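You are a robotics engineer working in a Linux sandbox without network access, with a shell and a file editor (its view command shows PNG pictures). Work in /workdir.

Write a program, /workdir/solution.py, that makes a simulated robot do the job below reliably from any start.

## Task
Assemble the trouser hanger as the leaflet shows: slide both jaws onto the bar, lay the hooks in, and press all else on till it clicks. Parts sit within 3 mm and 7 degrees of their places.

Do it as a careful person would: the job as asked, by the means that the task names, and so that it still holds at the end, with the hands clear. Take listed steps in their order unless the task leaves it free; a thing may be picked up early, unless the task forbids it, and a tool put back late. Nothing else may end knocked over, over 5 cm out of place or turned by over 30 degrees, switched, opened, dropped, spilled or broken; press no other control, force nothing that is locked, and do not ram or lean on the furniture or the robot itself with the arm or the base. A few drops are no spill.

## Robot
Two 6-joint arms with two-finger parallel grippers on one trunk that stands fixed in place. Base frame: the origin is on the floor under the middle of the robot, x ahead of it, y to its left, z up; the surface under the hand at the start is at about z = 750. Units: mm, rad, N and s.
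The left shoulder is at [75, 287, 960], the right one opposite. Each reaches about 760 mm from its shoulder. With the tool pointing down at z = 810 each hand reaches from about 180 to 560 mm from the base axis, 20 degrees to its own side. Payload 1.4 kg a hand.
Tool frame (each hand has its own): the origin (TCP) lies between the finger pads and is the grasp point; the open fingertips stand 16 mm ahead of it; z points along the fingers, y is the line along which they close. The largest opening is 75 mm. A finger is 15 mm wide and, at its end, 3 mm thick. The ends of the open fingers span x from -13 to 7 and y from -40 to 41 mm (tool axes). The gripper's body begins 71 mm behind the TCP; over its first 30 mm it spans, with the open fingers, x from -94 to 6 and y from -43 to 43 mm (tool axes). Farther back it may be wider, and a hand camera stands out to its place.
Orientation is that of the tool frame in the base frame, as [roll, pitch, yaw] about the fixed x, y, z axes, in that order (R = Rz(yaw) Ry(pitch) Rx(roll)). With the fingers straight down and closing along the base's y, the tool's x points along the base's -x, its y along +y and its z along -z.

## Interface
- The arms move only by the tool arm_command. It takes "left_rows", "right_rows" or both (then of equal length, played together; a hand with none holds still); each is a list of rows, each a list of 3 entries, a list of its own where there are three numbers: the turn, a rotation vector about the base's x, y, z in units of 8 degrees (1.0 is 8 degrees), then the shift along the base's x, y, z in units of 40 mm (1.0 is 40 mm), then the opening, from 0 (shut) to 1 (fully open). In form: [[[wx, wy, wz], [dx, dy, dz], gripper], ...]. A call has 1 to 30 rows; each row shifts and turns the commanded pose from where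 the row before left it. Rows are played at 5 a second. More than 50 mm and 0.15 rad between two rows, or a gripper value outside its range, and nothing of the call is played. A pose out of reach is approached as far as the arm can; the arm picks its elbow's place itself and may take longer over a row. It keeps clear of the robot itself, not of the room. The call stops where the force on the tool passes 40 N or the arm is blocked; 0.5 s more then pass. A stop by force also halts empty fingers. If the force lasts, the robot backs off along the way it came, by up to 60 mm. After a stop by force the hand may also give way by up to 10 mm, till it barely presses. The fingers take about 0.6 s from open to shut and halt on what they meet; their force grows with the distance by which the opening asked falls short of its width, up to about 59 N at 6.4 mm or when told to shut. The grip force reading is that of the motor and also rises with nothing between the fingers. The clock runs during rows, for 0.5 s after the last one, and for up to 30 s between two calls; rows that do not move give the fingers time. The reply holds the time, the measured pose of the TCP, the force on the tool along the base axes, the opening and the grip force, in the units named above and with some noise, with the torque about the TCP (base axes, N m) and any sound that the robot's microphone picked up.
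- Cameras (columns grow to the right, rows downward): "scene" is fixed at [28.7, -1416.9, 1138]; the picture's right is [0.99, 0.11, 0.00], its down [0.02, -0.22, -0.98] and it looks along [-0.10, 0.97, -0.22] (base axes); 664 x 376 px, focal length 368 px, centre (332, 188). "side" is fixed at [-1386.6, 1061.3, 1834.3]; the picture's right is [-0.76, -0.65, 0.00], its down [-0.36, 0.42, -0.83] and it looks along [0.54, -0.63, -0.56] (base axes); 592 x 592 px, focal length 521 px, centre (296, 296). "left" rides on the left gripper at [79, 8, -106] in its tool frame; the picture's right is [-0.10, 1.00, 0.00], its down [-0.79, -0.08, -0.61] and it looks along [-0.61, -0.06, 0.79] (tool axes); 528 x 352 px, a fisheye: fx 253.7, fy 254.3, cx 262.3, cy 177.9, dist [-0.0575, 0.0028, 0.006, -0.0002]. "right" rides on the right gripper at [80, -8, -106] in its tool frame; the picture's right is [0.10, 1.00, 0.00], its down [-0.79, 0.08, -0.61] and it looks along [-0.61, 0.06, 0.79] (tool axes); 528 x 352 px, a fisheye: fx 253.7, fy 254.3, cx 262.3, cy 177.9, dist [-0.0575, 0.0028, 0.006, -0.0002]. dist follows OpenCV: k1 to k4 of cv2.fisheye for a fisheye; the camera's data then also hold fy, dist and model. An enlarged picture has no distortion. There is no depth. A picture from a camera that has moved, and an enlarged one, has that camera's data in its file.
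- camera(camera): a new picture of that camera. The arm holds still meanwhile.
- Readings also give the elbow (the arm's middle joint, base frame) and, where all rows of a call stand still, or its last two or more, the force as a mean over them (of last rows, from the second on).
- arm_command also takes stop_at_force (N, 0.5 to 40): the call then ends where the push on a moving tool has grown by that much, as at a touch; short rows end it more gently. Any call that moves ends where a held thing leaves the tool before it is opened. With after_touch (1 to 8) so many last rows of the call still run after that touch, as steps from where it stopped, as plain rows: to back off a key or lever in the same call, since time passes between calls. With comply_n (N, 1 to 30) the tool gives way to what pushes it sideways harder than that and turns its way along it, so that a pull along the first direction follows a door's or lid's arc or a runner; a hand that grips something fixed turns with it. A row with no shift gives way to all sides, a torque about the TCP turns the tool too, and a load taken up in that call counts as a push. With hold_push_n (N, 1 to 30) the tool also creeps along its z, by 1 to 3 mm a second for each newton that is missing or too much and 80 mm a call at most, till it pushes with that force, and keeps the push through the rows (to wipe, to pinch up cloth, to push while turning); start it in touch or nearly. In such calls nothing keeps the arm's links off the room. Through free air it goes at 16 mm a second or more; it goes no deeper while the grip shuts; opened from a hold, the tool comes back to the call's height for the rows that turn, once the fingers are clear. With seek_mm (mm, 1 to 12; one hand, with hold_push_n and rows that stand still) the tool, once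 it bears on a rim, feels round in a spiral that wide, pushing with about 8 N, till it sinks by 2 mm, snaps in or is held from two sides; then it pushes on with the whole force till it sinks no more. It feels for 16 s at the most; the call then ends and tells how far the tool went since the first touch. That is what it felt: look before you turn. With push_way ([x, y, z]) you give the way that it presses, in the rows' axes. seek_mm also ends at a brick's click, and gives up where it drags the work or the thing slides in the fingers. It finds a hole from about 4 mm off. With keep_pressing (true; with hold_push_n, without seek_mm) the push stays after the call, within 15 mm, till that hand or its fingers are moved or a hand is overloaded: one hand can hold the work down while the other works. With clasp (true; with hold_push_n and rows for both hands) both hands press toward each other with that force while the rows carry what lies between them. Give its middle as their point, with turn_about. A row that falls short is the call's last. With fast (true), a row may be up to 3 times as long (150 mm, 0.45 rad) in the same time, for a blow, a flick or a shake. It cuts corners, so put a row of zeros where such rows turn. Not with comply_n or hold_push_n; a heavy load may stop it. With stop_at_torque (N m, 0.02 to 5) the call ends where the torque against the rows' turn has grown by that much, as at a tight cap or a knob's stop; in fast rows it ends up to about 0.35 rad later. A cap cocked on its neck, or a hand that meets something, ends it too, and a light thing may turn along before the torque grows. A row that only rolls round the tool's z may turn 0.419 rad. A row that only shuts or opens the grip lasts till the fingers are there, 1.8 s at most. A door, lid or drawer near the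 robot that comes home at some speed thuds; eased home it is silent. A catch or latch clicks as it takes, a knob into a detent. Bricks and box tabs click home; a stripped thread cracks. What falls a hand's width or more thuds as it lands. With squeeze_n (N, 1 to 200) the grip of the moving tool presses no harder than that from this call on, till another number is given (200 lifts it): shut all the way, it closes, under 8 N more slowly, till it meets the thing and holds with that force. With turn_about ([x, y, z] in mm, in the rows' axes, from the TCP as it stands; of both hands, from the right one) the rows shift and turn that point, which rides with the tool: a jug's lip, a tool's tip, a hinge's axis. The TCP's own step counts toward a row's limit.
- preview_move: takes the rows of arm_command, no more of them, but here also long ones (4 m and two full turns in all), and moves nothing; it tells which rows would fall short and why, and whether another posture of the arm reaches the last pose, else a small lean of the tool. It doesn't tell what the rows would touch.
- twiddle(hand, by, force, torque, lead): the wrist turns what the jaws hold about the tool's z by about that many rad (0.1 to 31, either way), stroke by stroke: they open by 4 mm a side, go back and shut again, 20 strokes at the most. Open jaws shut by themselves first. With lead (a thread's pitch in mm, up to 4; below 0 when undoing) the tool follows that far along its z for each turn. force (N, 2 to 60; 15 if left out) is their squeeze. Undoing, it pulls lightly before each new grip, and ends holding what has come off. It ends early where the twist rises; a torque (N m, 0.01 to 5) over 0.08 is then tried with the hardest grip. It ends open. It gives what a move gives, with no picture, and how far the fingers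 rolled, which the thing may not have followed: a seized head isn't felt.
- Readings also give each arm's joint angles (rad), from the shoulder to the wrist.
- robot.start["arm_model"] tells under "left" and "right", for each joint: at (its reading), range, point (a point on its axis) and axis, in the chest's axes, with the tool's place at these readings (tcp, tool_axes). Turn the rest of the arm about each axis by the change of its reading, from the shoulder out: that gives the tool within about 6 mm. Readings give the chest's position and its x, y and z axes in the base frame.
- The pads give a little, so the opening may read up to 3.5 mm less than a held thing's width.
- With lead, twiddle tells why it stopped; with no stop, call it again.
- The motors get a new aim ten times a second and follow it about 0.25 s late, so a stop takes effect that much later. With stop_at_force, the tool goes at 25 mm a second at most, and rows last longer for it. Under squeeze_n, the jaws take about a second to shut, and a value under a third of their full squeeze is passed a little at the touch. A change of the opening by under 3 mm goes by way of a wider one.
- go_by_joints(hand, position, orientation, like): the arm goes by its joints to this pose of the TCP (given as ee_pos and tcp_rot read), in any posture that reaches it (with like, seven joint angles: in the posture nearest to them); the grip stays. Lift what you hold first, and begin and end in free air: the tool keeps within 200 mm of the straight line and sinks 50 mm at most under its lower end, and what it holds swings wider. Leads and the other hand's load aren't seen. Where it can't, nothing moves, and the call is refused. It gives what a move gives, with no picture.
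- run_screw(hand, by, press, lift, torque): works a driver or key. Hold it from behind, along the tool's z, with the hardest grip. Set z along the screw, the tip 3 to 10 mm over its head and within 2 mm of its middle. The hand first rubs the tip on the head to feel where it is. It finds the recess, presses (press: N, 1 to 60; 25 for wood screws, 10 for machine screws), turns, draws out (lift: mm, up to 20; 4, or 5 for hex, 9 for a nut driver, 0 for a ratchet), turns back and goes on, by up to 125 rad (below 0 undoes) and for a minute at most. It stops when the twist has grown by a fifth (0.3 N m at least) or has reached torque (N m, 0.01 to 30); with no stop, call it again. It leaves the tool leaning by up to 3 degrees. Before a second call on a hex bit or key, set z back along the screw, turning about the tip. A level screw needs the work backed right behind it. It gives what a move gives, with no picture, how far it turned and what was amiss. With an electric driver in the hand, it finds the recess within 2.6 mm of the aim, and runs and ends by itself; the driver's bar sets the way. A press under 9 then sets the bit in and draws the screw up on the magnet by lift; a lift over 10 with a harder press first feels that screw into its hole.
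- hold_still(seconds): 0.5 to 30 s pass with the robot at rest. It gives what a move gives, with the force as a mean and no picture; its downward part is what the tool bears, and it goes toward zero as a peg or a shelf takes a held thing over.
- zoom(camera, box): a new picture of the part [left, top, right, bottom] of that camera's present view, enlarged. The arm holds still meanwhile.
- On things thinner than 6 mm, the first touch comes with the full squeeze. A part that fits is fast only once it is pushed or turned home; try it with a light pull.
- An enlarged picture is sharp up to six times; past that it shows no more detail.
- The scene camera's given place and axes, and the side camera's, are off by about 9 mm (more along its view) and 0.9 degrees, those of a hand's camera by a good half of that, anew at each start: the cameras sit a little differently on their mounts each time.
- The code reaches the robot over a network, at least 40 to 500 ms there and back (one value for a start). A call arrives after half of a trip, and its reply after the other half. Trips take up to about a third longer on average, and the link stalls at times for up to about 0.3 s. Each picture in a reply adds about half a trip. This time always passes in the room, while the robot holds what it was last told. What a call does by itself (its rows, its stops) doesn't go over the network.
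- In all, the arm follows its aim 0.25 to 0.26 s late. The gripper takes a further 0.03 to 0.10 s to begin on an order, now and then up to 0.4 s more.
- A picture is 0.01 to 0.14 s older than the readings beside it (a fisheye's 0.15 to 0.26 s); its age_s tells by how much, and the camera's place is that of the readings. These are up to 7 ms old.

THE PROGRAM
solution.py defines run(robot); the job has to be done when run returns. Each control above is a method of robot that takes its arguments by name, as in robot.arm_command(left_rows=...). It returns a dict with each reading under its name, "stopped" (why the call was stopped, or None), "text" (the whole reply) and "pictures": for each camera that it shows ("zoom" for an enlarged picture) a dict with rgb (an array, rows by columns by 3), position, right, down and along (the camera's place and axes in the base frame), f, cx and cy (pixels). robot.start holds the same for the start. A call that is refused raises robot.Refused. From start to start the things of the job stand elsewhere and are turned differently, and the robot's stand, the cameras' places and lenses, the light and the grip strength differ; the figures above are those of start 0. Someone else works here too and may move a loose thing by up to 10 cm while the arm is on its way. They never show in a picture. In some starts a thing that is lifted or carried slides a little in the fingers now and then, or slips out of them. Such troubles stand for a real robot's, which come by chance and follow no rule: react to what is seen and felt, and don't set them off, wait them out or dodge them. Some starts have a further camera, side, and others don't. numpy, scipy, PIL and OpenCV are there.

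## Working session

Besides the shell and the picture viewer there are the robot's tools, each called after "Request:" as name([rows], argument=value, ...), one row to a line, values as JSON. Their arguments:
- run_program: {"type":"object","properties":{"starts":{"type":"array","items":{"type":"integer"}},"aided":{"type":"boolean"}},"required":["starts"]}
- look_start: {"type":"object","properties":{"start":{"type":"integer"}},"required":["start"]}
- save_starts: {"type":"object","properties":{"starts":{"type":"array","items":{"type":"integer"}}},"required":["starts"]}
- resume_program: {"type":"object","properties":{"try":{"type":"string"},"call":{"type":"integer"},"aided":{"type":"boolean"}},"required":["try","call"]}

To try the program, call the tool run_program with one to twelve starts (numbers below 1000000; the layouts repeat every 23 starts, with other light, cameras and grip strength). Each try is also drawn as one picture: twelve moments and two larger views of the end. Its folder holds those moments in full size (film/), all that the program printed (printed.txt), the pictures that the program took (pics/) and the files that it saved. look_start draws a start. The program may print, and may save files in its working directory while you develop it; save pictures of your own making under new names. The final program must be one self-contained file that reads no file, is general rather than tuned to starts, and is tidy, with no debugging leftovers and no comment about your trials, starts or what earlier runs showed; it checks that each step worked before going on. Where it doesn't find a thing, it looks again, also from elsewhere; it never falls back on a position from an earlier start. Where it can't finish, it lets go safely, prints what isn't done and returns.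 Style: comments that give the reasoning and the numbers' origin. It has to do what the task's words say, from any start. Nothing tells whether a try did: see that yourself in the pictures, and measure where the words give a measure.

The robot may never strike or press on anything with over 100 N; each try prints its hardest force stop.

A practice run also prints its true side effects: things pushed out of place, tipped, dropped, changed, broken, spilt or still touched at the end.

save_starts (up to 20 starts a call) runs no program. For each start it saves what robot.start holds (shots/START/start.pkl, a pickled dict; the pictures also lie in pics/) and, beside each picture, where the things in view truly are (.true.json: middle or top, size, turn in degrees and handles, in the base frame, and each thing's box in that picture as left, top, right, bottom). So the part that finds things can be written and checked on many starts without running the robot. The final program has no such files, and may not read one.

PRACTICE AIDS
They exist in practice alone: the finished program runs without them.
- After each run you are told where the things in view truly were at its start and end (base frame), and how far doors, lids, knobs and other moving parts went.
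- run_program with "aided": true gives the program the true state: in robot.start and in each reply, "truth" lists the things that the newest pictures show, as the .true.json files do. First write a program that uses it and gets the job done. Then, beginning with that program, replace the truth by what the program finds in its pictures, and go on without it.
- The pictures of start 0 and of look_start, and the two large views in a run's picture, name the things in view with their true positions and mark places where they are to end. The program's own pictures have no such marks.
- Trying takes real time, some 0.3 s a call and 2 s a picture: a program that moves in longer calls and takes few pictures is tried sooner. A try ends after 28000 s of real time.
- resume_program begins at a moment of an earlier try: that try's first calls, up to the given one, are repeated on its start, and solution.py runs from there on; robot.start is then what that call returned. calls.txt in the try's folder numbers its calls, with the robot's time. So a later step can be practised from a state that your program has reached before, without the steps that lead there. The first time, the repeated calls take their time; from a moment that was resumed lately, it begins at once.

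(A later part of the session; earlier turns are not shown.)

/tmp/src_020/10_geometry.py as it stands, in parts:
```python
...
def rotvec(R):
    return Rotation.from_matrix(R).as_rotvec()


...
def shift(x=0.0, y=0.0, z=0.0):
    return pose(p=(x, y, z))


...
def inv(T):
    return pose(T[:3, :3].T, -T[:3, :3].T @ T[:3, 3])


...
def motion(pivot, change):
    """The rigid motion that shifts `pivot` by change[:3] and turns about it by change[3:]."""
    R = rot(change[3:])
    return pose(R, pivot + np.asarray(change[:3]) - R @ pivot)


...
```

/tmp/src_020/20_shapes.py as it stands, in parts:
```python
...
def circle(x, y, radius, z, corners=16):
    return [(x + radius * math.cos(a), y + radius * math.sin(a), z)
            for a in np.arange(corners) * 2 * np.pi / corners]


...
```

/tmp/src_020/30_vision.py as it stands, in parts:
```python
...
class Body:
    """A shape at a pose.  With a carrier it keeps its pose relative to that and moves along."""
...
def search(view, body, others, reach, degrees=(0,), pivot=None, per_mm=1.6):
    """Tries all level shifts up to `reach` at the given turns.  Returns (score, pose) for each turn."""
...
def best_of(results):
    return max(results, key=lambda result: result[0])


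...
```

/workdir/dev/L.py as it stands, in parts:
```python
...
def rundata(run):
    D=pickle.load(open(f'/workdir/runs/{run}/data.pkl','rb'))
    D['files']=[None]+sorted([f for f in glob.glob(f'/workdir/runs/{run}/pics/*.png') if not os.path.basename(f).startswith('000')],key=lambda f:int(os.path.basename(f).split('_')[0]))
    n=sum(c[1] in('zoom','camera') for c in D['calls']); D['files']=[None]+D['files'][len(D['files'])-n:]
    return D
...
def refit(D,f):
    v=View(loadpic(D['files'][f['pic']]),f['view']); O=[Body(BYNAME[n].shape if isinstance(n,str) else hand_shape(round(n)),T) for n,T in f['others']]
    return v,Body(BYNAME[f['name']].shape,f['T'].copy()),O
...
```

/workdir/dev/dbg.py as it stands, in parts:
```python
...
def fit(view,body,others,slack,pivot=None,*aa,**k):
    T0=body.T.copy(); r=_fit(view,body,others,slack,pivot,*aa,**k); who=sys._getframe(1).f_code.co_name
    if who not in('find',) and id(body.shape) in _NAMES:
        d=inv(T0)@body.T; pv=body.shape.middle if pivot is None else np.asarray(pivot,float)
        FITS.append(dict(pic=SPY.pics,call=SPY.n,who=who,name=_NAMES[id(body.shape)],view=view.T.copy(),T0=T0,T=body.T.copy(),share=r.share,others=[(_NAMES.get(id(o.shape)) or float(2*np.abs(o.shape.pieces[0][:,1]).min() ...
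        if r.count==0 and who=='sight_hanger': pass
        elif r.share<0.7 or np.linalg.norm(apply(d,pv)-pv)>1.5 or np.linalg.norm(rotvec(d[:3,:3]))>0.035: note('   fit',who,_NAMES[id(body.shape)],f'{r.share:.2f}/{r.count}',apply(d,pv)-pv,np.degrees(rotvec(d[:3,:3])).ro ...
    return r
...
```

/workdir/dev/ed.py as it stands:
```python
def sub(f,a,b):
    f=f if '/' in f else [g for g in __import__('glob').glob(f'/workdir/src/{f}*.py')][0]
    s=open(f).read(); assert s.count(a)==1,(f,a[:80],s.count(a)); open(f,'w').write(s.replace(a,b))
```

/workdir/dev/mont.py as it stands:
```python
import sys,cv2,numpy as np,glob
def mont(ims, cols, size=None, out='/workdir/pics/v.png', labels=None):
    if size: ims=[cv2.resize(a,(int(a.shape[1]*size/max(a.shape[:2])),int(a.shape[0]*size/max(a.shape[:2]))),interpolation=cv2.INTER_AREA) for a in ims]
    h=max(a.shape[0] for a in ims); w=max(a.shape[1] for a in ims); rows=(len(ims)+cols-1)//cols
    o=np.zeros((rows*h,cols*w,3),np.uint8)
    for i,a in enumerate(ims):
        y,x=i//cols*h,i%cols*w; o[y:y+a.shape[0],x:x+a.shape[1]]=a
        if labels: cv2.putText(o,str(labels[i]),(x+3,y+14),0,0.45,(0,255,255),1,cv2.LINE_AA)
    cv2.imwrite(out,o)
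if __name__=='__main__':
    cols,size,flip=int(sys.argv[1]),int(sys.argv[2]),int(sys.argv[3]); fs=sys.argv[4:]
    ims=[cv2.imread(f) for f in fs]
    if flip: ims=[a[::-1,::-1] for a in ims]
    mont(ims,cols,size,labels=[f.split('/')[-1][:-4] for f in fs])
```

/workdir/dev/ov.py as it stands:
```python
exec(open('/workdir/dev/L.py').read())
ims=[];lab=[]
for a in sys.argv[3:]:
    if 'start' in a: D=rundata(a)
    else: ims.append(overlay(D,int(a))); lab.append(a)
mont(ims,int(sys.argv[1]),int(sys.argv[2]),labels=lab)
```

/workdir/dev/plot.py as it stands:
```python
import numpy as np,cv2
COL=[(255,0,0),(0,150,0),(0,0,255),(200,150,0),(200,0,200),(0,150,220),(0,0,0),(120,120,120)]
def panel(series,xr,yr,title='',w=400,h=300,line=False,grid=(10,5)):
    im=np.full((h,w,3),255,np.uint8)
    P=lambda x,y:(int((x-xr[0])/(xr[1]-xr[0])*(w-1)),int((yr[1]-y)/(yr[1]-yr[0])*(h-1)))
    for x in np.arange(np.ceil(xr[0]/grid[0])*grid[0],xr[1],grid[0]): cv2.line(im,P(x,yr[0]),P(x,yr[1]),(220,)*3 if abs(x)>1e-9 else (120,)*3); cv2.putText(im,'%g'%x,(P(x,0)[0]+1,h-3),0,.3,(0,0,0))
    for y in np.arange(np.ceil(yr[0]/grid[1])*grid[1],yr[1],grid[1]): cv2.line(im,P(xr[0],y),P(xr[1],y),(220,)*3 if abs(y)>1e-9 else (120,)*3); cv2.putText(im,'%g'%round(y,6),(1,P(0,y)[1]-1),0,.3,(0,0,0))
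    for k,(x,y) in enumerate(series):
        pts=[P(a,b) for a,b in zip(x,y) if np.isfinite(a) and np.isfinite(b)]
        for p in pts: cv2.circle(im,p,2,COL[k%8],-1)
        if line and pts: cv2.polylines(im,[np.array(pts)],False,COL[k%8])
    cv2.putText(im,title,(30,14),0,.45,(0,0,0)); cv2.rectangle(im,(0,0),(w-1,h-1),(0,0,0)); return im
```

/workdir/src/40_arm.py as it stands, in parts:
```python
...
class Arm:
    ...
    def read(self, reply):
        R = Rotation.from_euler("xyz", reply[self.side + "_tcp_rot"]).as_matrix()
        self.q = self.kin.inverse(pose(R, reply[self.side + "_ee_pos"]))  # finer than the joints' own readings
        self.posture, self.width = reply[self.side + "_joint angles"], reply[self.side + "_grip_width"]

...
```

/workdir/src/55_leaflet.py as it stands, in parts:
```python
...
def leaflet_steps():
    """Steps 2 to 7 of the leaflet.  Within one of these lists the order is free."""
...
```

```bash
cd /workdir && cat src/30_vision.py src/10_geometry.py; cat dev/L.py | head -60
```

```text
# --------------------------------------------------------------------------------------
# Vision: a part is located by laying its edges on the edges in a picture
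# --------------------------------------------------------------------------------------

class View:
    """A picture, taken with the camera at pose T."""

    def __init__(self, picture, T):
        self.T = T
        self.rgb = np.asarray(picture["rgb"])
        self.size = np.array(self.rgb.shape[1::-1])
        self.focal = np.array([picture["f"], picture.get("fy", picture["f"])], float)
        self.centre = np.array([picture["cx"], picture["cy"]], float)
        self.dist = np.array(picture["dist"], float) if picture.get("model") == "fisheye" else None

    def image(self):
        return cv2.GaussianBlur(self.rgb.astype(np.float32), (0, 0), 0.8)

    @property
    def eye(self):
        return self.T[:3, 3]

    def project(self, points):
        v = (np.asarray(points, float) - self.eye) @ self.T[:3, :3]
        if self.dist is None:
            return v[..., :2] / np.maximum(v[..., 2:], 1e-3) * self.focal + self.centre
        off = np.hypot(v[..., :1], v[..., 1:2]) + 1e-9
        angle = np.minimum(np.arctan2(off, v[..., 2:]), 1.7)
        return v[..., :2] / off * angle * np.polyval([*self.dist[::-1], 1], angle ** 2) * self.focal + self.centre

    def on_plane(self, pixels, height):
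        """Where the pixels' rays meet a level plane; rays that miss it end far away."""
        v = (np.asarray(pixels, float) - self.centre) / self.focal
        if self.dist is not None:
            v = cv2.fisheye.undistortPoints(v.reshape(-1, 1, 2), np.eye(3), self.dist).reshape(-1, 2)
        rays = np.c_[v, np.ones(len(v))] @ self.T[:3, :3].T
        return self.eye + rays * (height - self.eye[2]) / np.minimum(rays[:, 2:], -0.02)

    def inside(self, pixels):
        ok = ((pixels > 3) & (pixels < self.size - 3)).all(axis=-1)
        if self.dist is not None:  # the fisheye's picture is black beyond about 1 rad
            ok &= np.linalg.norm((pixels - self.centre) / self.focal, axis=-1) < 1.0
        return ok

    def sample(self, pixels):
        return cv2.remap(self.image, (pixels - 0.5).astype(np.float32), None, cv2.INTER_LINEAR,
                         borderMode=cv2.BORDER_REPLICATE)

    def silhouette(self, bodies, grow):
        mask = np.zeros(self.size[::-1], np.uint8)
        for body in bodies:
            for piece in body.shape.pieces:
                # Midpoints let the hull follow the lines that the fisheye bends.
                points = (piece[:, None] + piece).reshape(-1, 3) / 2 if len(piece) <= 8 else piece
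                pixels = np.clip(self.project(apply(body.T, points)), -5000, 5000).astype(np.int32)
                cv2.fillConvexPoly(mask, cv2.convexHull(pixels), 1)
        return cv2.dilate(mask, np.ones((2 * grow + 1,) * 2, np.uint8)) > 0


class Body:
    """A shape at a pose.  With a carrier it keeps its pose relative to that and moves along."""

    def __init__(self, shape, T):
        self.shape, self.carrier, self.local = shape, None, T

    @property
    def T(self):
        return self.local if self.carrier is None else self.carrier.T @ self.local

    @T.setter
    def T(self, T):
        self.local = T if self.carrier is None else inv(self.carrier.T) @ T

    @property
    def centre(self):
        return apply(self.T, self.shape.middle)

    def ride_on(self, carrier):
        T = self.T
        self.carrier = carrier
        self.T = T


def ramp(value, zero, one):
    return np.clip((value - zero) / (one - zero), 0, 1)


def likeness(rgb, colour):
    """0 to 1.  The green mat has about half as much red as green; white, grey and black have as much."""
    r, g, b = (rgb[..., i] + 6.0 for i in range(3))
    if colour == "mat":
        return ramp(r / g, 0.84, 0.68) * (1 - likeness(rgb, "blue"))
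    if colour == "blue":  # in a bright picture its blue is clipped, and it pales
        return np.maximum(ramp(b / g, 1.14, 1.3), ramp(b, 195, 225) * ramp(b - r, 45, 70) * ramp(b - g, 3, 16))
    if colour == "red":
        return ramp(r / g, 1.2, 1.6)
    neutral = ramp(r / g, 0.68, 0.84) * ramp(r / g, 1.7, 1.4)
    return 0.6 + 0.4 * neutral if colour == "steel" else neutral  # steel also mirrors what is around it


Edges = collections.namedtuple("Edges", "points across along outline")


def visible_edges(view, body, others, most):
    """At most about `most` edge points of the body that neither it nor the others hide."""
    T = body.T
    points, rounded, across, along, outline = body.shape.edges(apply(inv(T), view.eye))
    keep = np.flatnonzero(view.inside(view.project(apply(T, points))))
    keep = keep[::max(1, round(len(keep) / most))]
    world = apply(T, points[keep])
    sight = unit(view.eye - world)
    seen = np.ones(len(keep), bool)
    for other in [o for o in others if o is not body] + [body]:
        offset = other.centre - view.eye
        near = seen & (offset @ offset - (sight @ offset) ** 2 < (other.shape.radius + 1) ** 2)
        if near.any():
            back = inv(other.T)
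            seen[near] = ~other.shape.hides(apply(back, world[near]), apply(back, view.eye),
                                            -0.05 if other is body else 0.4)
    keep = keep[seen]
    return Edges(apply(T, rounded[keep]), across[keep] @ T[:3, :3].T, along[keep] @ T[:3, :3].T, outline[keep])


def tone(rgb):
    """The square root evens out the grain between dark and bright faces."""
    return np.sqrt(rgb + 10) * 20


def match_edges(view, edges, colour, reach):
    """For each edge point: how far outward the picture's edge lies, how clear it is, and its noise."""
    pixels = view.project(edges.points)
    step = view.project(edges.points + 0.1 * edges.across) - pixels
    per_mm = np.linalg.norm(step, axis=1) * 10
    side = unit(view.project(edges.points + 0.1 * edges.along) - pixels) * np.clip(0.3 * np.median(per_mm), 0.7, 2.5)
    span = np.clip(reach * np.median(per_mm), 1.5, 40)
    offsets = np.arange(-int(span) - 3, int(span) + 4)
    line = pixels[:, None] + offsets[:, None] * unit(step)[:, None]
    profile = sum(view.sample(line + k * side[:, None]) for k in (-1, 0, 1)) / 3
    tones = tone(profile)
    slope = np.linalg.norm(tones[:, 2:] - tones[:, :-2], axis=2) / 2
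    before, here, after = slope[:, :-2], slope[:, 1:-1], slope[:, 2:]
    peak = (here >= before) & (here > after) & (here > 2.5)
    place = offsets[2:-2] + 0.5 * (before - after) / np.minimum(before - 2 * here + after, -1e-6)
    like = likeness(profile, colour)
    inner, outer = like[:, :-4], like[:, 4:]
    right_colours = inner * np.where(edges.outline[:, None], 1 - 0.4 * outer, outer)
    clarity = peak * (0.15 + 0.85 * right_colours) * here / (here + 8)
    best = np.arange(len(pixels)), np.argmax(clarity * np.exp(-(offsets[2:-2] / span) ** 2), axis=1)
    noise = np.hypot(0.08, 0.35 / per_mm) * np.where(edges.outline, 1, 1.6)  # the model's and the pixels' share
    return np.where(clarity[best] > 0, place[best], 0) / per_mm, clarity[best], noise


Fit = collections.namedtuple("Fit", "share count")


def fit(view, body, others, slack, pivot=None, reaches=(2, 1.2, 0.7, 0.4, 0.4), riders=()):
    """Moves the body, with the `riders` that it carries, onto its edges in the picture, in ever narrower searches.

    `slack` is how far its pose may be off: mm along and degrees about its own axes, at `pivot`.
    Returns the share of the edge points in sight that found their edge, and how many were in sight.
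    """
    pivot = body.shape.middle if pivot is None else np.asarray(pivot, float)
    prior = 1 / np.r_[slack[:3], np.radians(slack[3:])] ** 2
    total = np.zeros(6)
    for reach in reaches:
        matches = []
        for member in (body, *riders):
            edges = visible_edges(view, member, others, 250 if reach > 1 else 500)
            if len(edges.points) >= 12:
                matches.append((*edges, *match_edges(view, edges, member.shape.colour, reach)))
        if not matches:
            return Fit(0.0, 0)
        points, across, _, outline, offset, clarity, noise = map(np.concatenate, zip(*matches))
        across = across @ body.T[:3, :3]
        J = np.c_[across, np.cross(apply(inv(body.T), points) - pivot, across)]
        change = np.zeros(6)
        for softness in (0.8, 0.5, 0.3, 0.2):
            width = np.maximum(softness * reach, 1.5 * noise)
            weight = clarity / (1 + ((offset - J @ change) / width) ** 2) ** 2 / (noise ** 2 + (0.1 * reach) ** 2)
            weight /= 6  # neighbouring points share their errors
            H = (J.T * weight) @ J + np.diag(prior)
            change = np.linalg.solve(H, J.T @ (weight * offset) - prior * total)
        total += change
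        body.T = body.T @ motion(pivot, change)
    found = (clarity > 0.15) & (np.abs(offset - J @ change) < 3 * noise)
    # Edges between two faces of one colour are often too faint to see, so they count for less.
    return Fit(np.average(found, weights=np.where(outline, 1, 0.4)), len(found))


def search(view, body, others, reach, degrees=(0,), pivot=None, per_mm=1.6):
    """Tries all level shifts up to `reach` at the given turns.  Returns (score, pose) for each turn."""
    centre = body.centre if pivot is None else apply(body.T, pivot)
    scale = view.focal[0] / np.linalg.norm(centre - view.eye)
    shrink = min(1.0, per_mm / scale)
    small = cv2.resize(view.image, None, fx=shrink, fy=shrink, interpolation=cv2.INTER_AREA)
    like = likeness(small, body.shape.colour).astype(np.float32)
    gx, gy, lx, ly = (cv2.Sobel(a, cv2.CV_32F, *d) / 8 for a in (tone(small), like) for d in ((1, 0), (0, 1)))
    xx, xy, yy = (np.sum(a * b, axis=2) for a, b in ((gx, gx), (gx, gy), (gy, gy)))
    kernel = np.ones((3, 3), np.uint8)
    near_colour = 0.3 + 0.7 * cv2.dilate(like, kernel)
    half = int(reach * scale * shrink) + 1
    maps = []  # for each of 16 outward directions: how well each pixel would do as such an edge
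    for c, s in ((math.cos(a), math.sin(a)) for a in np.arange(16) * np.pi / 8):
        square = np.maximum(xx * (c * c) + xy * (2 * c * s) + yy * (s * s), 0)
        slope = np.sqrt(square)
        score = (square / (xx + yy + 1e-6)) ** 2 * slope / (slope + 6) * near_colour
        score *= 0.7 + np.clip(-2 * (lx * c + ly * s), -0.6, 0.3)
        maps.append(np.pad(cv2.GaussianBlur(cv2.dilate(score, kernel), (0, 0), 0.8), half + 1, constant_values=0.1))
    pixels_per_shift = (view.project(centre + np.eye(3)[:2]) - view.project(centre)).T * shrink
    others = [o for o in others if o is not body]
    results = []
    for turn in np.radians(degrees):
        trial = Body(body.shape, turned(body.T, centre, turn))
        edges = visible_edges(view, trial, others, 160)
        if len(edges.points) < 12:
            results.append((0.0, trial.T))
            continue
        pixels = view.project(edges.points)
        normal = (view.project(edges.points + 0.1 * edges.along) - pixels)[:, ::-1] * [1, -1]
        normal *= np.sign(np.sum(normal * (view.project(edges.points + 0.1 * edges.across) - pixels), axis=1))[:, None]
        directions = np.round(np.arctan2(normal[:, 1], normal[:, 0]) * 8 / np.pi).astype(int) % 16
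        weights = np.where(edges.outline, 1.0, 0.4).astype(np.float32)
        votes = np.zeros((2 * half + 1,) * 2, np.float32)
        for (x, y), k, weight in zip((pixels * shrink).astype(int) + 1, directions, weights):
            votes += weight * maps[k][y:y + 2 * half + 1, x:x + 2 * half + 1]
        y, x = np.unravel_index(np.argmax(votes), votes.shape)
        step = np.linalg.solve(pixels_per_shift, [x - half, y - half])
        results.append((votes[y, x] / weights.sum(), shift(*step) @ trial.T))
    return results


def best_of(results):
    return max(results, key=lambda result: result[0])


def blobs(view, known):
    """Patches of a wide picture that are neither mat nor a known body: (colour, bench points) for each."""
    rows, columns = np.indices(view.size[::-1])
    pixels = np.stack([columns, rows], axis=-1) + 0.5
    free = view.inside(pixels) & ~view.silhouette(known, 3)
    for colour in ("white", "blue", "red"):  # "white" also takes grey, black and steel
        count, labels, stats, _ = cv2.connectedComponentsWithStats(
            (free & (likeness(view.image, colour) > 0.5)).astype(np.uint8))
        for label in range(1, count):
            if 20 < stats[label, cv2.CC_STAT_AREA] < 25000:
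                mask = (labels == label).astype(np.uint8)
                rim = max(cv2.findContours(mask, cv2.RETR_EXTERNAL, cv2.CHAIN_APPROX_NONE)[0], key=len)[:, 0]
                yield colour, view.on_plane(rim + 0.5, TABLE + 8)


def enclosing_ball(patch):
    (x, y), radius = cv2.minEnclosingCircle(patch[:, :2].astype(np.float32))
    return np.array([x, y, patch[0, 2]]), radius


def share_in_sight(view, body, others):
    """How much of the body is in the picture and not behind one of the others."""
    points = apply(body.T, body.shape.points[::len(body.shape.points) // 60])
    seen = view.inside(view.project(points))
    for other in others:
        if other is not body:
            seen &= ~other.shape.hides(apply(inv(other.T), points), apply(inv(other.T), view.eye), -0.5)
    return seen.mean()


def has_its_shade(view, body, others):
    """Against the mat's green, black is about 0.6 times as bright, grey 1.6, steel 1.9 and white 2.3."""
    low, high = dict(black=(0, 1.05), grey=(1.05, 9), steel=(0.9, 9), white=(1.3, 9)).get(body.shape.colour, (0, 9))
    green = view.image[::2, ::2, 1]
    own = green[(view.silhouette([body], 0) & ~view.silhouette(others, 2))[::2, ::2]]
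    mat = green[likeness(view.image[::2, ::2], "mat") > 0.9]
    return len(own) > 0 and len(mat) > 0 and low < np.percentile(own, 75) / np.median(mat) < high


def find(view, kind, centre, reach, others):
    """The best poses of one kind near `centre`, at any turn, as (share of edges found, body)."""
    shape = kind.shape
    start = Body(shape, flat(*centre[:2], 0) @ shift(*-shape.middle[:2]))
    coarse = 6 / shape.radius ** 0.6  # so coarse that a turn of 5 degrees moves no edge by much over a pixel
    results = search(view, start, others, reach, range(0, kind.period, 10), per_mm=coarse)
    scores = np.array([score for score, _ in results])
    peaks = (scores >= np.roll(scores, 1)) & (scores >= np.roll(scores, -1)) & (scores > max(0.8 * scores.max(), 0.33))
    found = []
    for i in [i for i in np.argsort(-scores) if peaks[i]][:3]:
        body = Body(shape, results[i][1])
        body.T = best_of(search(view, body, others, 2 + shape.radius / 25, (-5, -2.5, 0, 2.5, 5), None, 1.5 * coarse))[1]
        reaches = [r for r in (9, 7, 5, 4, 3) if r < shape.radius / 10] + [3, 2, 1.5, 1, 0.6, 0.5]
        share = fit(view, body, others, [30, 30, 25, 3, 3, 10], reaches=reaches).share
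        if (share > 0.55 and abs(body.T[2, 3] - TABLE) < 35 and share_in_sight(view, body, others) > 0.55
                and has_its_shade(view, body, others)):
            found.append((share, body))
    return found


def recognise(view, colour, patch, others):
    """The part in a patch as (share of edges found, kind, pose), or None."""
    centre, radius = enclosing_ball(patch)
    found = []
    for kind in KINDS:
        size = kind.shape.radius
        if (kind.shape.colour if kind.shape.colour in ("blue", "red") else "white") == colour \
                and 0.55 * size < radius < 1.3 * size + 10:
            for share, body in find(view, kind, centre, 8 + size / 4, others):
                # A mere corner of something larger can find most of a small part's edges.
                fills_patch = (np.linalg.norm(view.project(patch) - view.project(body.centre), axis=1).max()
                               < np.linalg.norm(view.project(apply(body.T, kind.shape.corners))
                                                - view.project(body.centre), axis=1).max() * (1 + 5 / size))
                if share > (0.65 if fills_patch else 0.85):
                    found.append((share, kind, body.T))
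    return best_of(found) if found else None
# --------------------------------------------------------------------------------------
# Poses
# --------------------------------------------------------------------------------------

def unit(v):
    v = np.asarray(v, float)
    return v / np.linalg.norm(v, axis=-1, keepdims=True)


def wrap(angle, period=2 * np.pi):
    return (angle + period / 2) % period - period / 2


def rot(vector):
    return cv2.Rodrigues(np.asarray(vector, float))[0]


def rotvec(R):
    return Rotation.from_matrix(R).as_rotvec()


def pose(R=None, p=(0, 0, 0)):
    T = np.eye(4)
    if R is not None:
        T[:3, :3] = R
    T[:3, 3] = p
    return T


def shift(x=0.0, y=0.0, z=0.0):
    return pose(p=(x, y, z))


def flat(x, y, yaw):
    """Pose of something that lies level on the bench."""
    return pose(rot(yaw * UP), (x, y, TABLE))


def inv(T):
    return pose(T[:3, :3].T, -T[:3, :3].T @ T[:3, 3])


def apply(T, points):
    return np.asarray(points, float) @ T[:3, :3].T + T[:3, 3]


def yaw_of(T):
    return math.atan2(T[1, 0] - T[0, 1], T[0, 0] + T[1, 1])


def motion(pivot, change):
    """The rigid motion that shifts `pivot` by change[:3] and turns about it by change[3:]."""
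    R = rot(change[3:])
    return pose(R, pivot + np.asarray(change[:3]) - R @ pivot)


def turned(T, pivot, angle):
    """Pose T turned about the vertical through `pivot`."""
    return motion(pivot, [0, 0, 0, 0, 0, angle]) @ T


def skew(v):
    return np.array([[0, -v[2], v[1]], [v[2], 0, -v[0]], [-v[1], v[0], 0]])
import sys,os,json,glob,pickle,time; sys.path.insert(0,'/workdir/dev')
from mont import mont
from plot import panel
for _f in sorted(glob.glob('/workdir/src/*.py')): exec(compile(open(_f).read(),_f,'exec'))
np.set_printoptions(precision=2, suppress=True, linewidth=200)
KIND={'white hanger frame':'frame','large grey hook':'large hook','small grey hook':'small hook','blue hanger jaw':'jaw','white neck cover':'cover','red size button':'button','black grip pad':'pad','white hanger lever':'lever','wide steel spring':'spring','grey end stop':'stop'}
def draw(view,bodies,others=(),up=1,flip=True,crop=False):
    im=cv2.resize(view.rgb[:,:,::-1],None,fx=up,fy=up,interpolation=cv2.INTER_CUBIC); allp=[]
    for b in bodies:
        e=visible_edges(view,b,list(others)+list(bodies),3000)
        if not len(e.points): continue
        off,st,no=match_edges(view,e,b.shape.colour,0.4); ok=(st>0.15)&(np.abs(off)<3*no)
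        P=view.project(e.points)*up; allp.append(P)
        for p,o in zip(P,ok): cv2.circle(im,(int((p[0]-.5)*16),int((p[1]-.5)*16)),14,(0,255,0) if o else (0,0,255),-1,cv2.LINE_AA,4)
    if crop and allp:
        P=np.vstack(allp); lo=np.maximum(P.min(0)-15,0).astype(int); hi=(P.max(0)+15).astype(int); im=im[lo[1]:hi[1],lo[0]:hi[0]]
    return np.ascontiguousarray(im[::-1,::-1]) if flip else im
def true_pose(t,shape):
    return flat(*t['centre'][:2],np.radians(t['yaw']))@shift(-shape.middle[0],-shape.middle[1])
def truth_of(s):
    T={}
    for f in glob.glob(f'/workdir/shots/{s}/pics/*.true.json'):
        for t in json.load(open(f))['things']:
            if t['name'] in KIND: T[(t['name'],tuple(t['centre']))]=t
    return list(T.values())
def loadpic(f):
    c=json.load(open(f[:-4]+'.json')); c['rgb']=cv2.imread(f)[:,:,::-1].copy(); return c
class _R: pass
def replay(run):
    D=pickle.load(open(f'/workdir/runs/{run}/data.pkl','rb')); r=_R(); r.start=D['start']
    fs=[f for f in sorted(glob.glob(f'/workdir/runs/{run}/pics/*.png')) if not os.path.basename(f).startswith('000')]
    L=[l for l in D['log'] if l['what'] in('wide','fingers','blob')]; assert len(L)==len(fs),(len(L),len(fs))
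    for l,f in zip(L,fs): l['file']=f
    return D,{s:Arm(r,s) for s in('left','right')}
GOOD=(0,1,2,3,4,5,6,8,10,11)
OFFLINE=1
_plain={k:globals()[k] for k in('fit','find_fingertips')}
exec(open('/workdir/dev/dbg.py').read()); globals().update(_plain)
def rundata(run):
    D=pickle.load(open(f'/workdir/runs/{run}/data.pkl','rb'))
    D['files']=[None]+sorted([f for f in glob.glob(f'/workdir/runs/{run}/pics/*.png') if not os.path.basename(f).startswith('000')],key=lambda f:int(os.path.basename(f).split('_')[0]))
    n=sum(c[1] in('zoom','camera') for c in D['calls']); D['files']=[None]+D['files'][len(D['files'])-n:]
    return D
def ck(run,k=-1):
    global SPY
    r=_R(); r.start={'time_s':0}; r.Refused=None; SPY=Spy(r)
    fs=sorted(glob.glob(f'/workdir/runs/{run}/ck_*.pkl'),key=lambda f:float(f.split('ck_')[1][:-4])); return load_checkpoint(fs[k])[1]
BYNAME={k.name:k for k in KINDS}
def refit(D,f):
    v=View(loadpic(D['files'][f['pic']]),f['view']); O=[Body(BYNAME[n].shape if isinstance(n,str) else hand_shape(round(n)),T) for n,T in f['others']]
    return v,Body(BYNAME[f['name']].shape,f['T'].copy()),O
def overlay(D,pic):
    F=[f for f in D['fits'] if f['pic']==pic]
    if not F: return np.ascontiguousarray(cv2.imread(D['files'][pic])[::-1,::-1])
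    F=list({(f['name'],f['who']):f for f in F}.values())
    im=cv2.imread(D['files'][pic])
    for f,col in zip(F,[(0,255,0),(0,255,255),(255,255,0),(255,0,255)]*3):
        v,b,O=refit(D,f); e=visible_edges(v,b,O,3000)
        if not len(e.points): continue
        off,st,no=match_edges(v,e,b.shape.colour,0.4); ok=(st>0.15)&(np.abs(off)<3*no)
```

```bash
cd /workdir && dev/lg 025_start49 | grep -B8 -m1 "not to be found"; dev/lg 025_start48 695 738; OMP_NUM_THREADS=1 python3 dev/ov.py 4 420 025_start47 373 374 025_start46 375 025_start48 285 286 289 323 324; OMP_NUM_THREADS=1 python3 dev/ev.py 025_start47 spring 0-2000 | head; OMP_NUM_THREADS=1 python3 dev/ev.py 025_start48 "end stop" 690-2000 | head -20
```

```text
[732 p282] DOES NOT SIT
[732 p282] >> reexamine end stop on the left
[735 p283] fit sight_hanger frame 0.64/841 [0.24 -0.51 -1.07] [0.8 -0.6 0.6]
[735 p283] fit sits end stop 0.10/168 [0.15 0.69 0.25] [-0.4 0.1 0.2]
[735 p283] sits end stop on the left 0.1 [0.15 0.69 0.25] [-0.42 0.11 0.21]
[735 p283] fit reexamine end stop 0.53/152 [-0.35 -1.1 2.49] [-4.3 5.5 -0.6]
[735 p283] fit reexamine end stop 0.50/165 [-0.73 0.92 -1.92] [-3.6 7.9 0.7]
[735 p283] >> look_for end stop
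[803 p313] SETBACK a end stop is not to be found
[697 p277] jaw [-118.54 0.33 -0.26] -1.34 0.81
[706 p281] aligned [0.25 0.8 10.16]
[710 p281] entered [-0.74 -1.72 6.05]
[713 p282] pressed 4 [-2.57 -0.42 2.39]
[714 p282] pressed 10 [-3.57 0.28 2.38]
[715 p282] pressed 14 [-3.91 0.21 2.28]
[718 p283] fit sits end stop 0.68/112 [-1.41 -0.87 -0.06] [0.1 -0.8 0.5]
[718 p283] sits end stop on the left 0.68 [-1.41 -0.87 -0.06] [0.15 -0.82 0.48]
[718 p283] >> press_on end stop on the left
[721 p284] fit sight_hanger jaw 0.66/179 [-0.32 0.02 0. ] [0.2 -0. -1. ]
[721 p284] fit sight_hanger jaw 0.65/178 [-0.08 0.04 0.01] [0.1 -0. -0.4]
[721 p284] jaw [-117.8 0.87 -0.15] -1.34 0.76
[722 p285] fit sight_hanger frame 0.62/708 [0.03 0.02 -0.66] [-0.2 0.2 -0.1]
[722 p285] fit sits end stop 0.51/116 [-1.94 -0.09 0.2 ] [-0.1 -1. 0.4]
[722 p285] sits end stop on the left 0.51 [-1.94 -0.09 0.2 ] [-0.1 -0.96 0.36]
[724 p286] fit sight_hanger frame 0.66/668 [-0.13 0.52 -1.04] [0. 0.2 0. ]
[736 p286] pushed 8 [1.58 -4.39 1.57]
[737 p286] pushed 15 [1.88 -4.82 1.28]
[738 p286] pushed 22 [4.29 -10.34 -6.34]
== 025_start47
  1012-1020 spring [544 214 760]+[ 2  0 36] yaw+0 tilt0 (spring)
  1020-1023 spring [546 214 796]+[-179  -30    0] yaw+52 tilt4 (spring)
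  1025-1027 spring [367 184 796]+[  1  -2 -14] yaw+1 tilt2 (spring)
  1027-1031 spring [368 182 782]+[ 2 -1 -2] yaw-1 tilt2 (spring)
  1031-1035 spring [370 181 780]+[-2  2  0] yaw+1 tilt2 (spring)
  1035-1039 spring [368 183 780]+[ 1 -2  0] yaw-1 tilt2 (spring)
  1044-1047 spring [369 181 780]+[-2  1  1] yaw+0 tilt2 (spring)
  1047-1049 spring [367 182 781]+[ 1 -1  0] yaw+0 tilt2 (spring)
  1049-1052 spring [368 181 781]+[1 0 0] yaw+0 tilt2 (spring)
== 025_start48
  685-692 end stop [233  77 757]+[ 1  0 37] yaw+0 tilt1 (end stop)
  692-695 end stop [234  77 794]+[160  17   0] yaw-41 tilt0 (end stop)
  698-700 end stop [394  94 794]+[  1  -1 -22] yaw-1 tilt1 (end stop)
  700-704 end stop [395  93 772]+[ 1  0 -4] yaw+0 tilt1 (end stop)
  704-706 end stop [396  93 768]+[0 1 0] yaw+1 tilt1 (end stop)
  706-711 end stop [396  94 768]+[-2  1 -4] yaw+0 tilt2 (end stop)
  711-718 end stop [394  95 764]+[ 0  2 -2] yaw+0 tilt0 (end stop)
  724-742 end stop [394  97 762]+[ 2 15 -4] yaw-179 tilt90 (end stop)
```

View /workdir/pics/v.png

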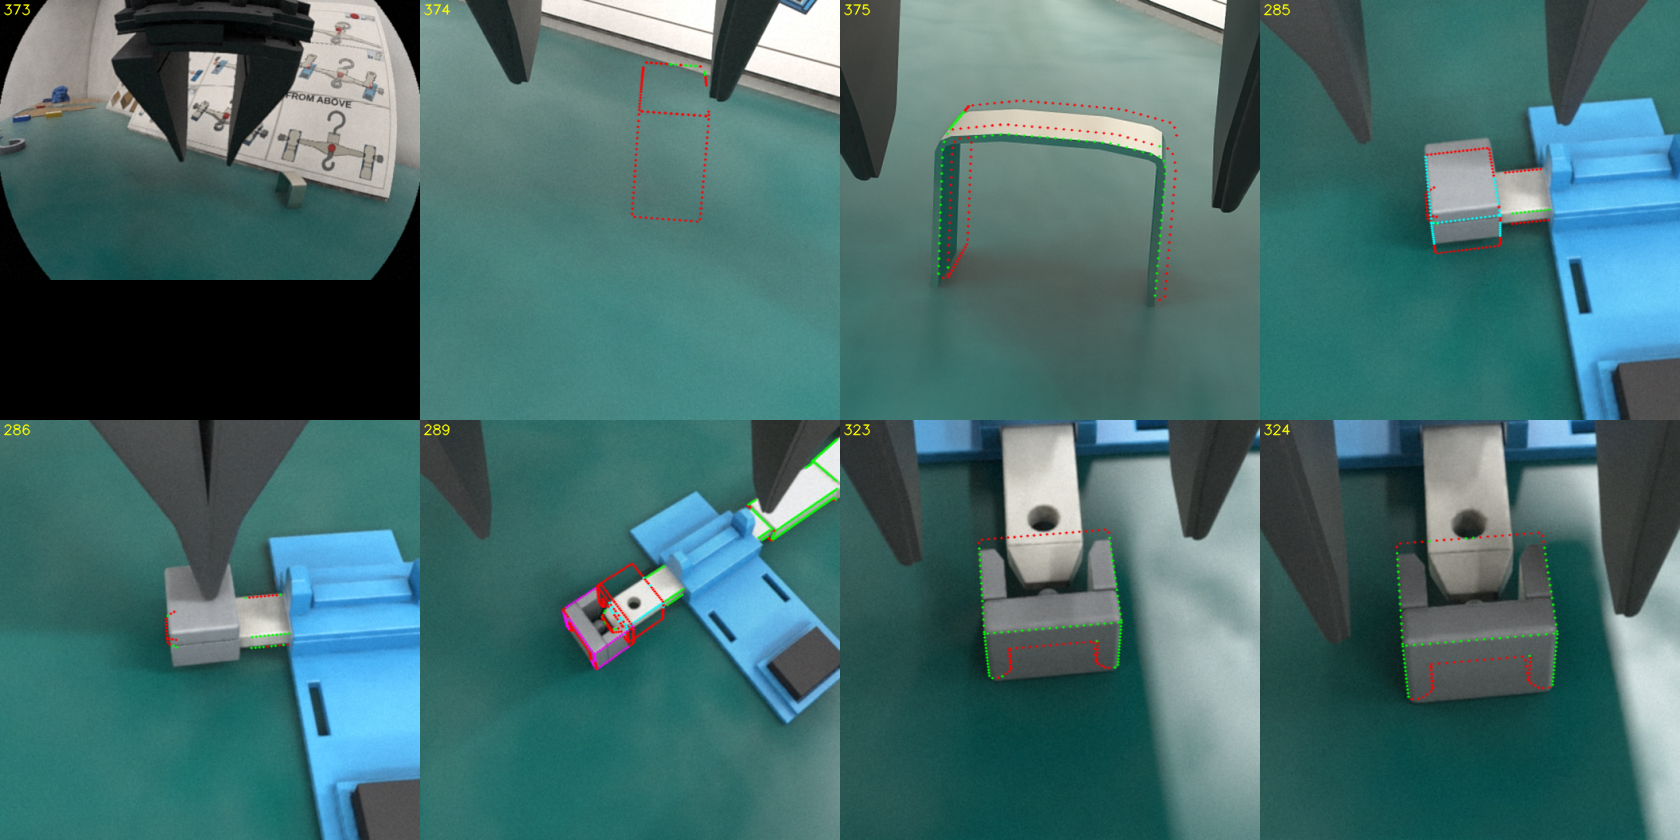

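```bash
cd /workdir && cp -r src /tmp/src_before_fallen && python3 - <<'E'
exec(open('dev/ed.py').read())
sub('30','''def recognise(view''','''def find_propped(view, bodies, others, reach, degrees):
    """The best pose, near one of the bodies, of a part that may lean on something: (share of edges found, body)."""
    guesses = []
    for body, tilt in itertools.product(bodies, [(0, 0, 0)] + circle(0, 0, 0.33, 0, 6)):
        start = Body(body.shape, motion(body.centre, (0, 0, 0, *tilt)) @ body.T)
        guesses += [(score, Body(body.shape, T)) for score, T in search(view, start, others, reach, degrees)]
    return best_of([(fit(view, body, others, [8, 8, 8, 12, 12, 8], reaches=(3, 2, 2, 1.5, 1, 0.6, 0.4)).share, body)
                    for _, body in sorted(guesses, key=lambda guess: -guess[0])[:8]])


def recognise(view''')
E
cat > dev/t_sits.py <<'E'
exec(open('/workdir/dev/L.py').read())
import re
ENT={s.kind.name:s.entries for st in leaflet_steps() for s in st}
ims=[];lab=[]
for d in sorted(glob.glob('runs/02[35]_*')):
    run=d[5:]; D=rundata(run)
    for f in D['fits']:
        if f['who']=='sits' and f['share']<float(sys.argv[1]) and f['name'] in sys.argv[2:]:
            v,b,O=refit(D,f); t=time.time()
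            sh,body=find_propped(v,[Body(b.shape,shift(z=h)@f['T0']) for h in (0,*ENT[f['name']])],O,10,range(-12,13,6))
            dd=inv(f['T0'])@body.T
            print(run[-2:],f['pic'],f['name'],'%.2f -> %.2f'%(f['share'],sh),dd[:3,3].round(1),np.degrees(rotvec(dd[:3,:3])).round(),'%.1fs'%(time.time()-t))
E
OMP_NUM_THREADS=1 python3 dev/t_sits.py 0.86 "end stop" "neck cover" button lever "small hook" "large hook"; OMP_NUM_THREADS=1 python3 dev/t_sits.py 0.69 pad spring
```

```text
23 244 neck cover 0.85 -> 0.96 [-1.1  1.3 -0.6] [6. 3. 1.] 0.4s
24 305 end stop 0.84 -> 0.87 [-0.2  0.   1.1] [-1.  0. -2.] 0.4s
29 345 end stop 0.73 -> 0.96 [ 2.9 -0.2  4.3] [-0. -0.  0.] 0.4s
32 221 neck cover 0.86 -> 0.94 [ 0.6  1.2 -0.4] [ 6. -0.  0.] 0.4s
32 354 end stop 0.84 -> 0.85 [-0.3 -0.2  1.2] [ 0.  1. -2.] 0.4s
33 299 end stop 0.28 -> 0.92 [ 3.9 -0.5  4. ] [-13. -14.   0.] 0.4s
33 300 end stop 0.35 -> 0.94 [ 4.5 -0.6  4.5] [-13. -16.  -1.] 0.4s
33 301 end stop 0.41 -> 0.97 [ 4.1 -0.9  3.9] [-13. -13.  -1.] 0.4s
47 315 end stop 0.82 -> 0.87 [-0.5  0.1  1. ] [1. 1. 2.] 0.3s
48 283 end stop 0.68 -> 0.95 [-1.3  0.1  7.9] [  1. -16.   1.] 0.4s
48 285 end stop 0.51 -> 0.97 [-2.   0.3  4.3] [ 1. -1.  0.] 0.3s
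48 288 end stop 0.17 -> 0.55 [-8.9 -6.7  9.1] [-15.   3.   3.] 0.3s
48 289 end stop 0.16 -> 0.70 [-14.8  -0.7   3.6] [-0. -8.  1.] 0.4s
49 282 end stop 0.33 -> 0.73 [ 5.6 -0.1  4. ] [-1. -8.  0.] 0.5s
49 283 end stop 0.10 -> 0.75 [1.3 1.3 6.4] [ 4. 21. -2.] 0.5s
50 223 neck cover 0.86 -> 0.94 [ 0.6  1.5 -0.8] [ 6. -1. -0.] 0.4s
50 292 end stop 0.72 -> 0.90 [-3.8  0.1  5. ] [-1. -0. -1.] 0.8s
50 294 end stop 0.10 -> 0.98 [-3.3  0.1  4.6] [ 1. -1. -0.] 0.3s
50 295 end stop 0.37 -> 0.95 [-3.7  0.2  5. ] [ 0.  1. -0.] 0.4s
51 209 neck cover 0.83 -> 0.90 [ 0.1  1.1 -0.1] [5. 0. 1.] 0.4s
52 323 end stop 0.83 -> 0.92 [-0.3 -0.7  1.6] [ 1.  1. -1.] 0.3s
53 327 end stop 0.84 -> 0.85 [ 0.1  0.1 -0. ] [ 1. -1. -0.] 0.4s
55 287 end stop 0.86 -> 0.86 [ 0.7 -0.2 -0.6] [-2. -0. -3.] 0.4s
56 322 end stop 0.82 -> 0.85 [ 1.6 -0.   4.8] [ 0. 11. -1.] 0.4s
56 324 end stop 0.22 -> 1.00 [3.7 0.2 4.7] [-1. -0. -1.] 0.3s
56 325 end stop 0.58 -> 0.84 [3.6 0.1 4.7] [-1. -1. -1.] 0.4s
56 350 end stop 0.62 -> 0.99 [-1.3 -0.4  7. ] [-0. 21.  0.] 0.4s
56 352 end stop 0.20 -> 0.99 [3.1 0.6 4.9] [-1.  0.  0.] 0.3s
56 353 end stop 0.60 -> 0.88 [3.  0.3 4.4] [-1. -1.  1.] 0.4s
56 354 end stop 0.26 -> 0.90 [2.8 0.1 4. ] [-0.  0.  0.] 0.4s
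26 301 pad 0.37 -> 0.82 [-4.   1.5 -2.1] [ 2. -2. -2.] 0.3s
28 385 spring 0.68 -> 0.74 [-3.5  5.4  4.8] [17. 11.  3.] 0.5s
31 376 spring 0.65 -> 0.80 [-0.7 -2.   2.7] [3. 1. 0.] 0.8s
34 391 spring 0.68 -> 0.83 [-0.2  3.2  2.6] [13.  0. -0.] 0.6s
47 250 pad 0.37 -> 0.80 [ 4.1  0.8 -1.2] [2. 1. 2.] 0.4s
48 270 pad 0.69 -> 0.75 [ 0.2 -1.5  2.5] [-1.  2.  1.] 0.4s
50 374 spring 0.69 -> 0.88 [0.8 4.3 1.7] [16. -3. -1.] 0.6s
53 289 pad 0.68 -> 0.86 [ 0.2  1.4 -2.1] [3. 2. 1.] 0.5s
53 383 spring 0.65 -> 0.86 [0.6 3.4 2. ] [14. -2. -0.] 0.6s
54 272 pad 0.38 -> 0.85 [ 4.2  0.5 -0.6] [1. 0. 2.] 0.4s
56 441 spring 0.68 -> 0.88 [ 1.9 -3.   3. ] [-15.  -6.   2.] 0.6s
57 261 pad 0.45 -> 0.93 [-3.6 -1.8  3.2] [-1.  2. -0.] 0.4s
```

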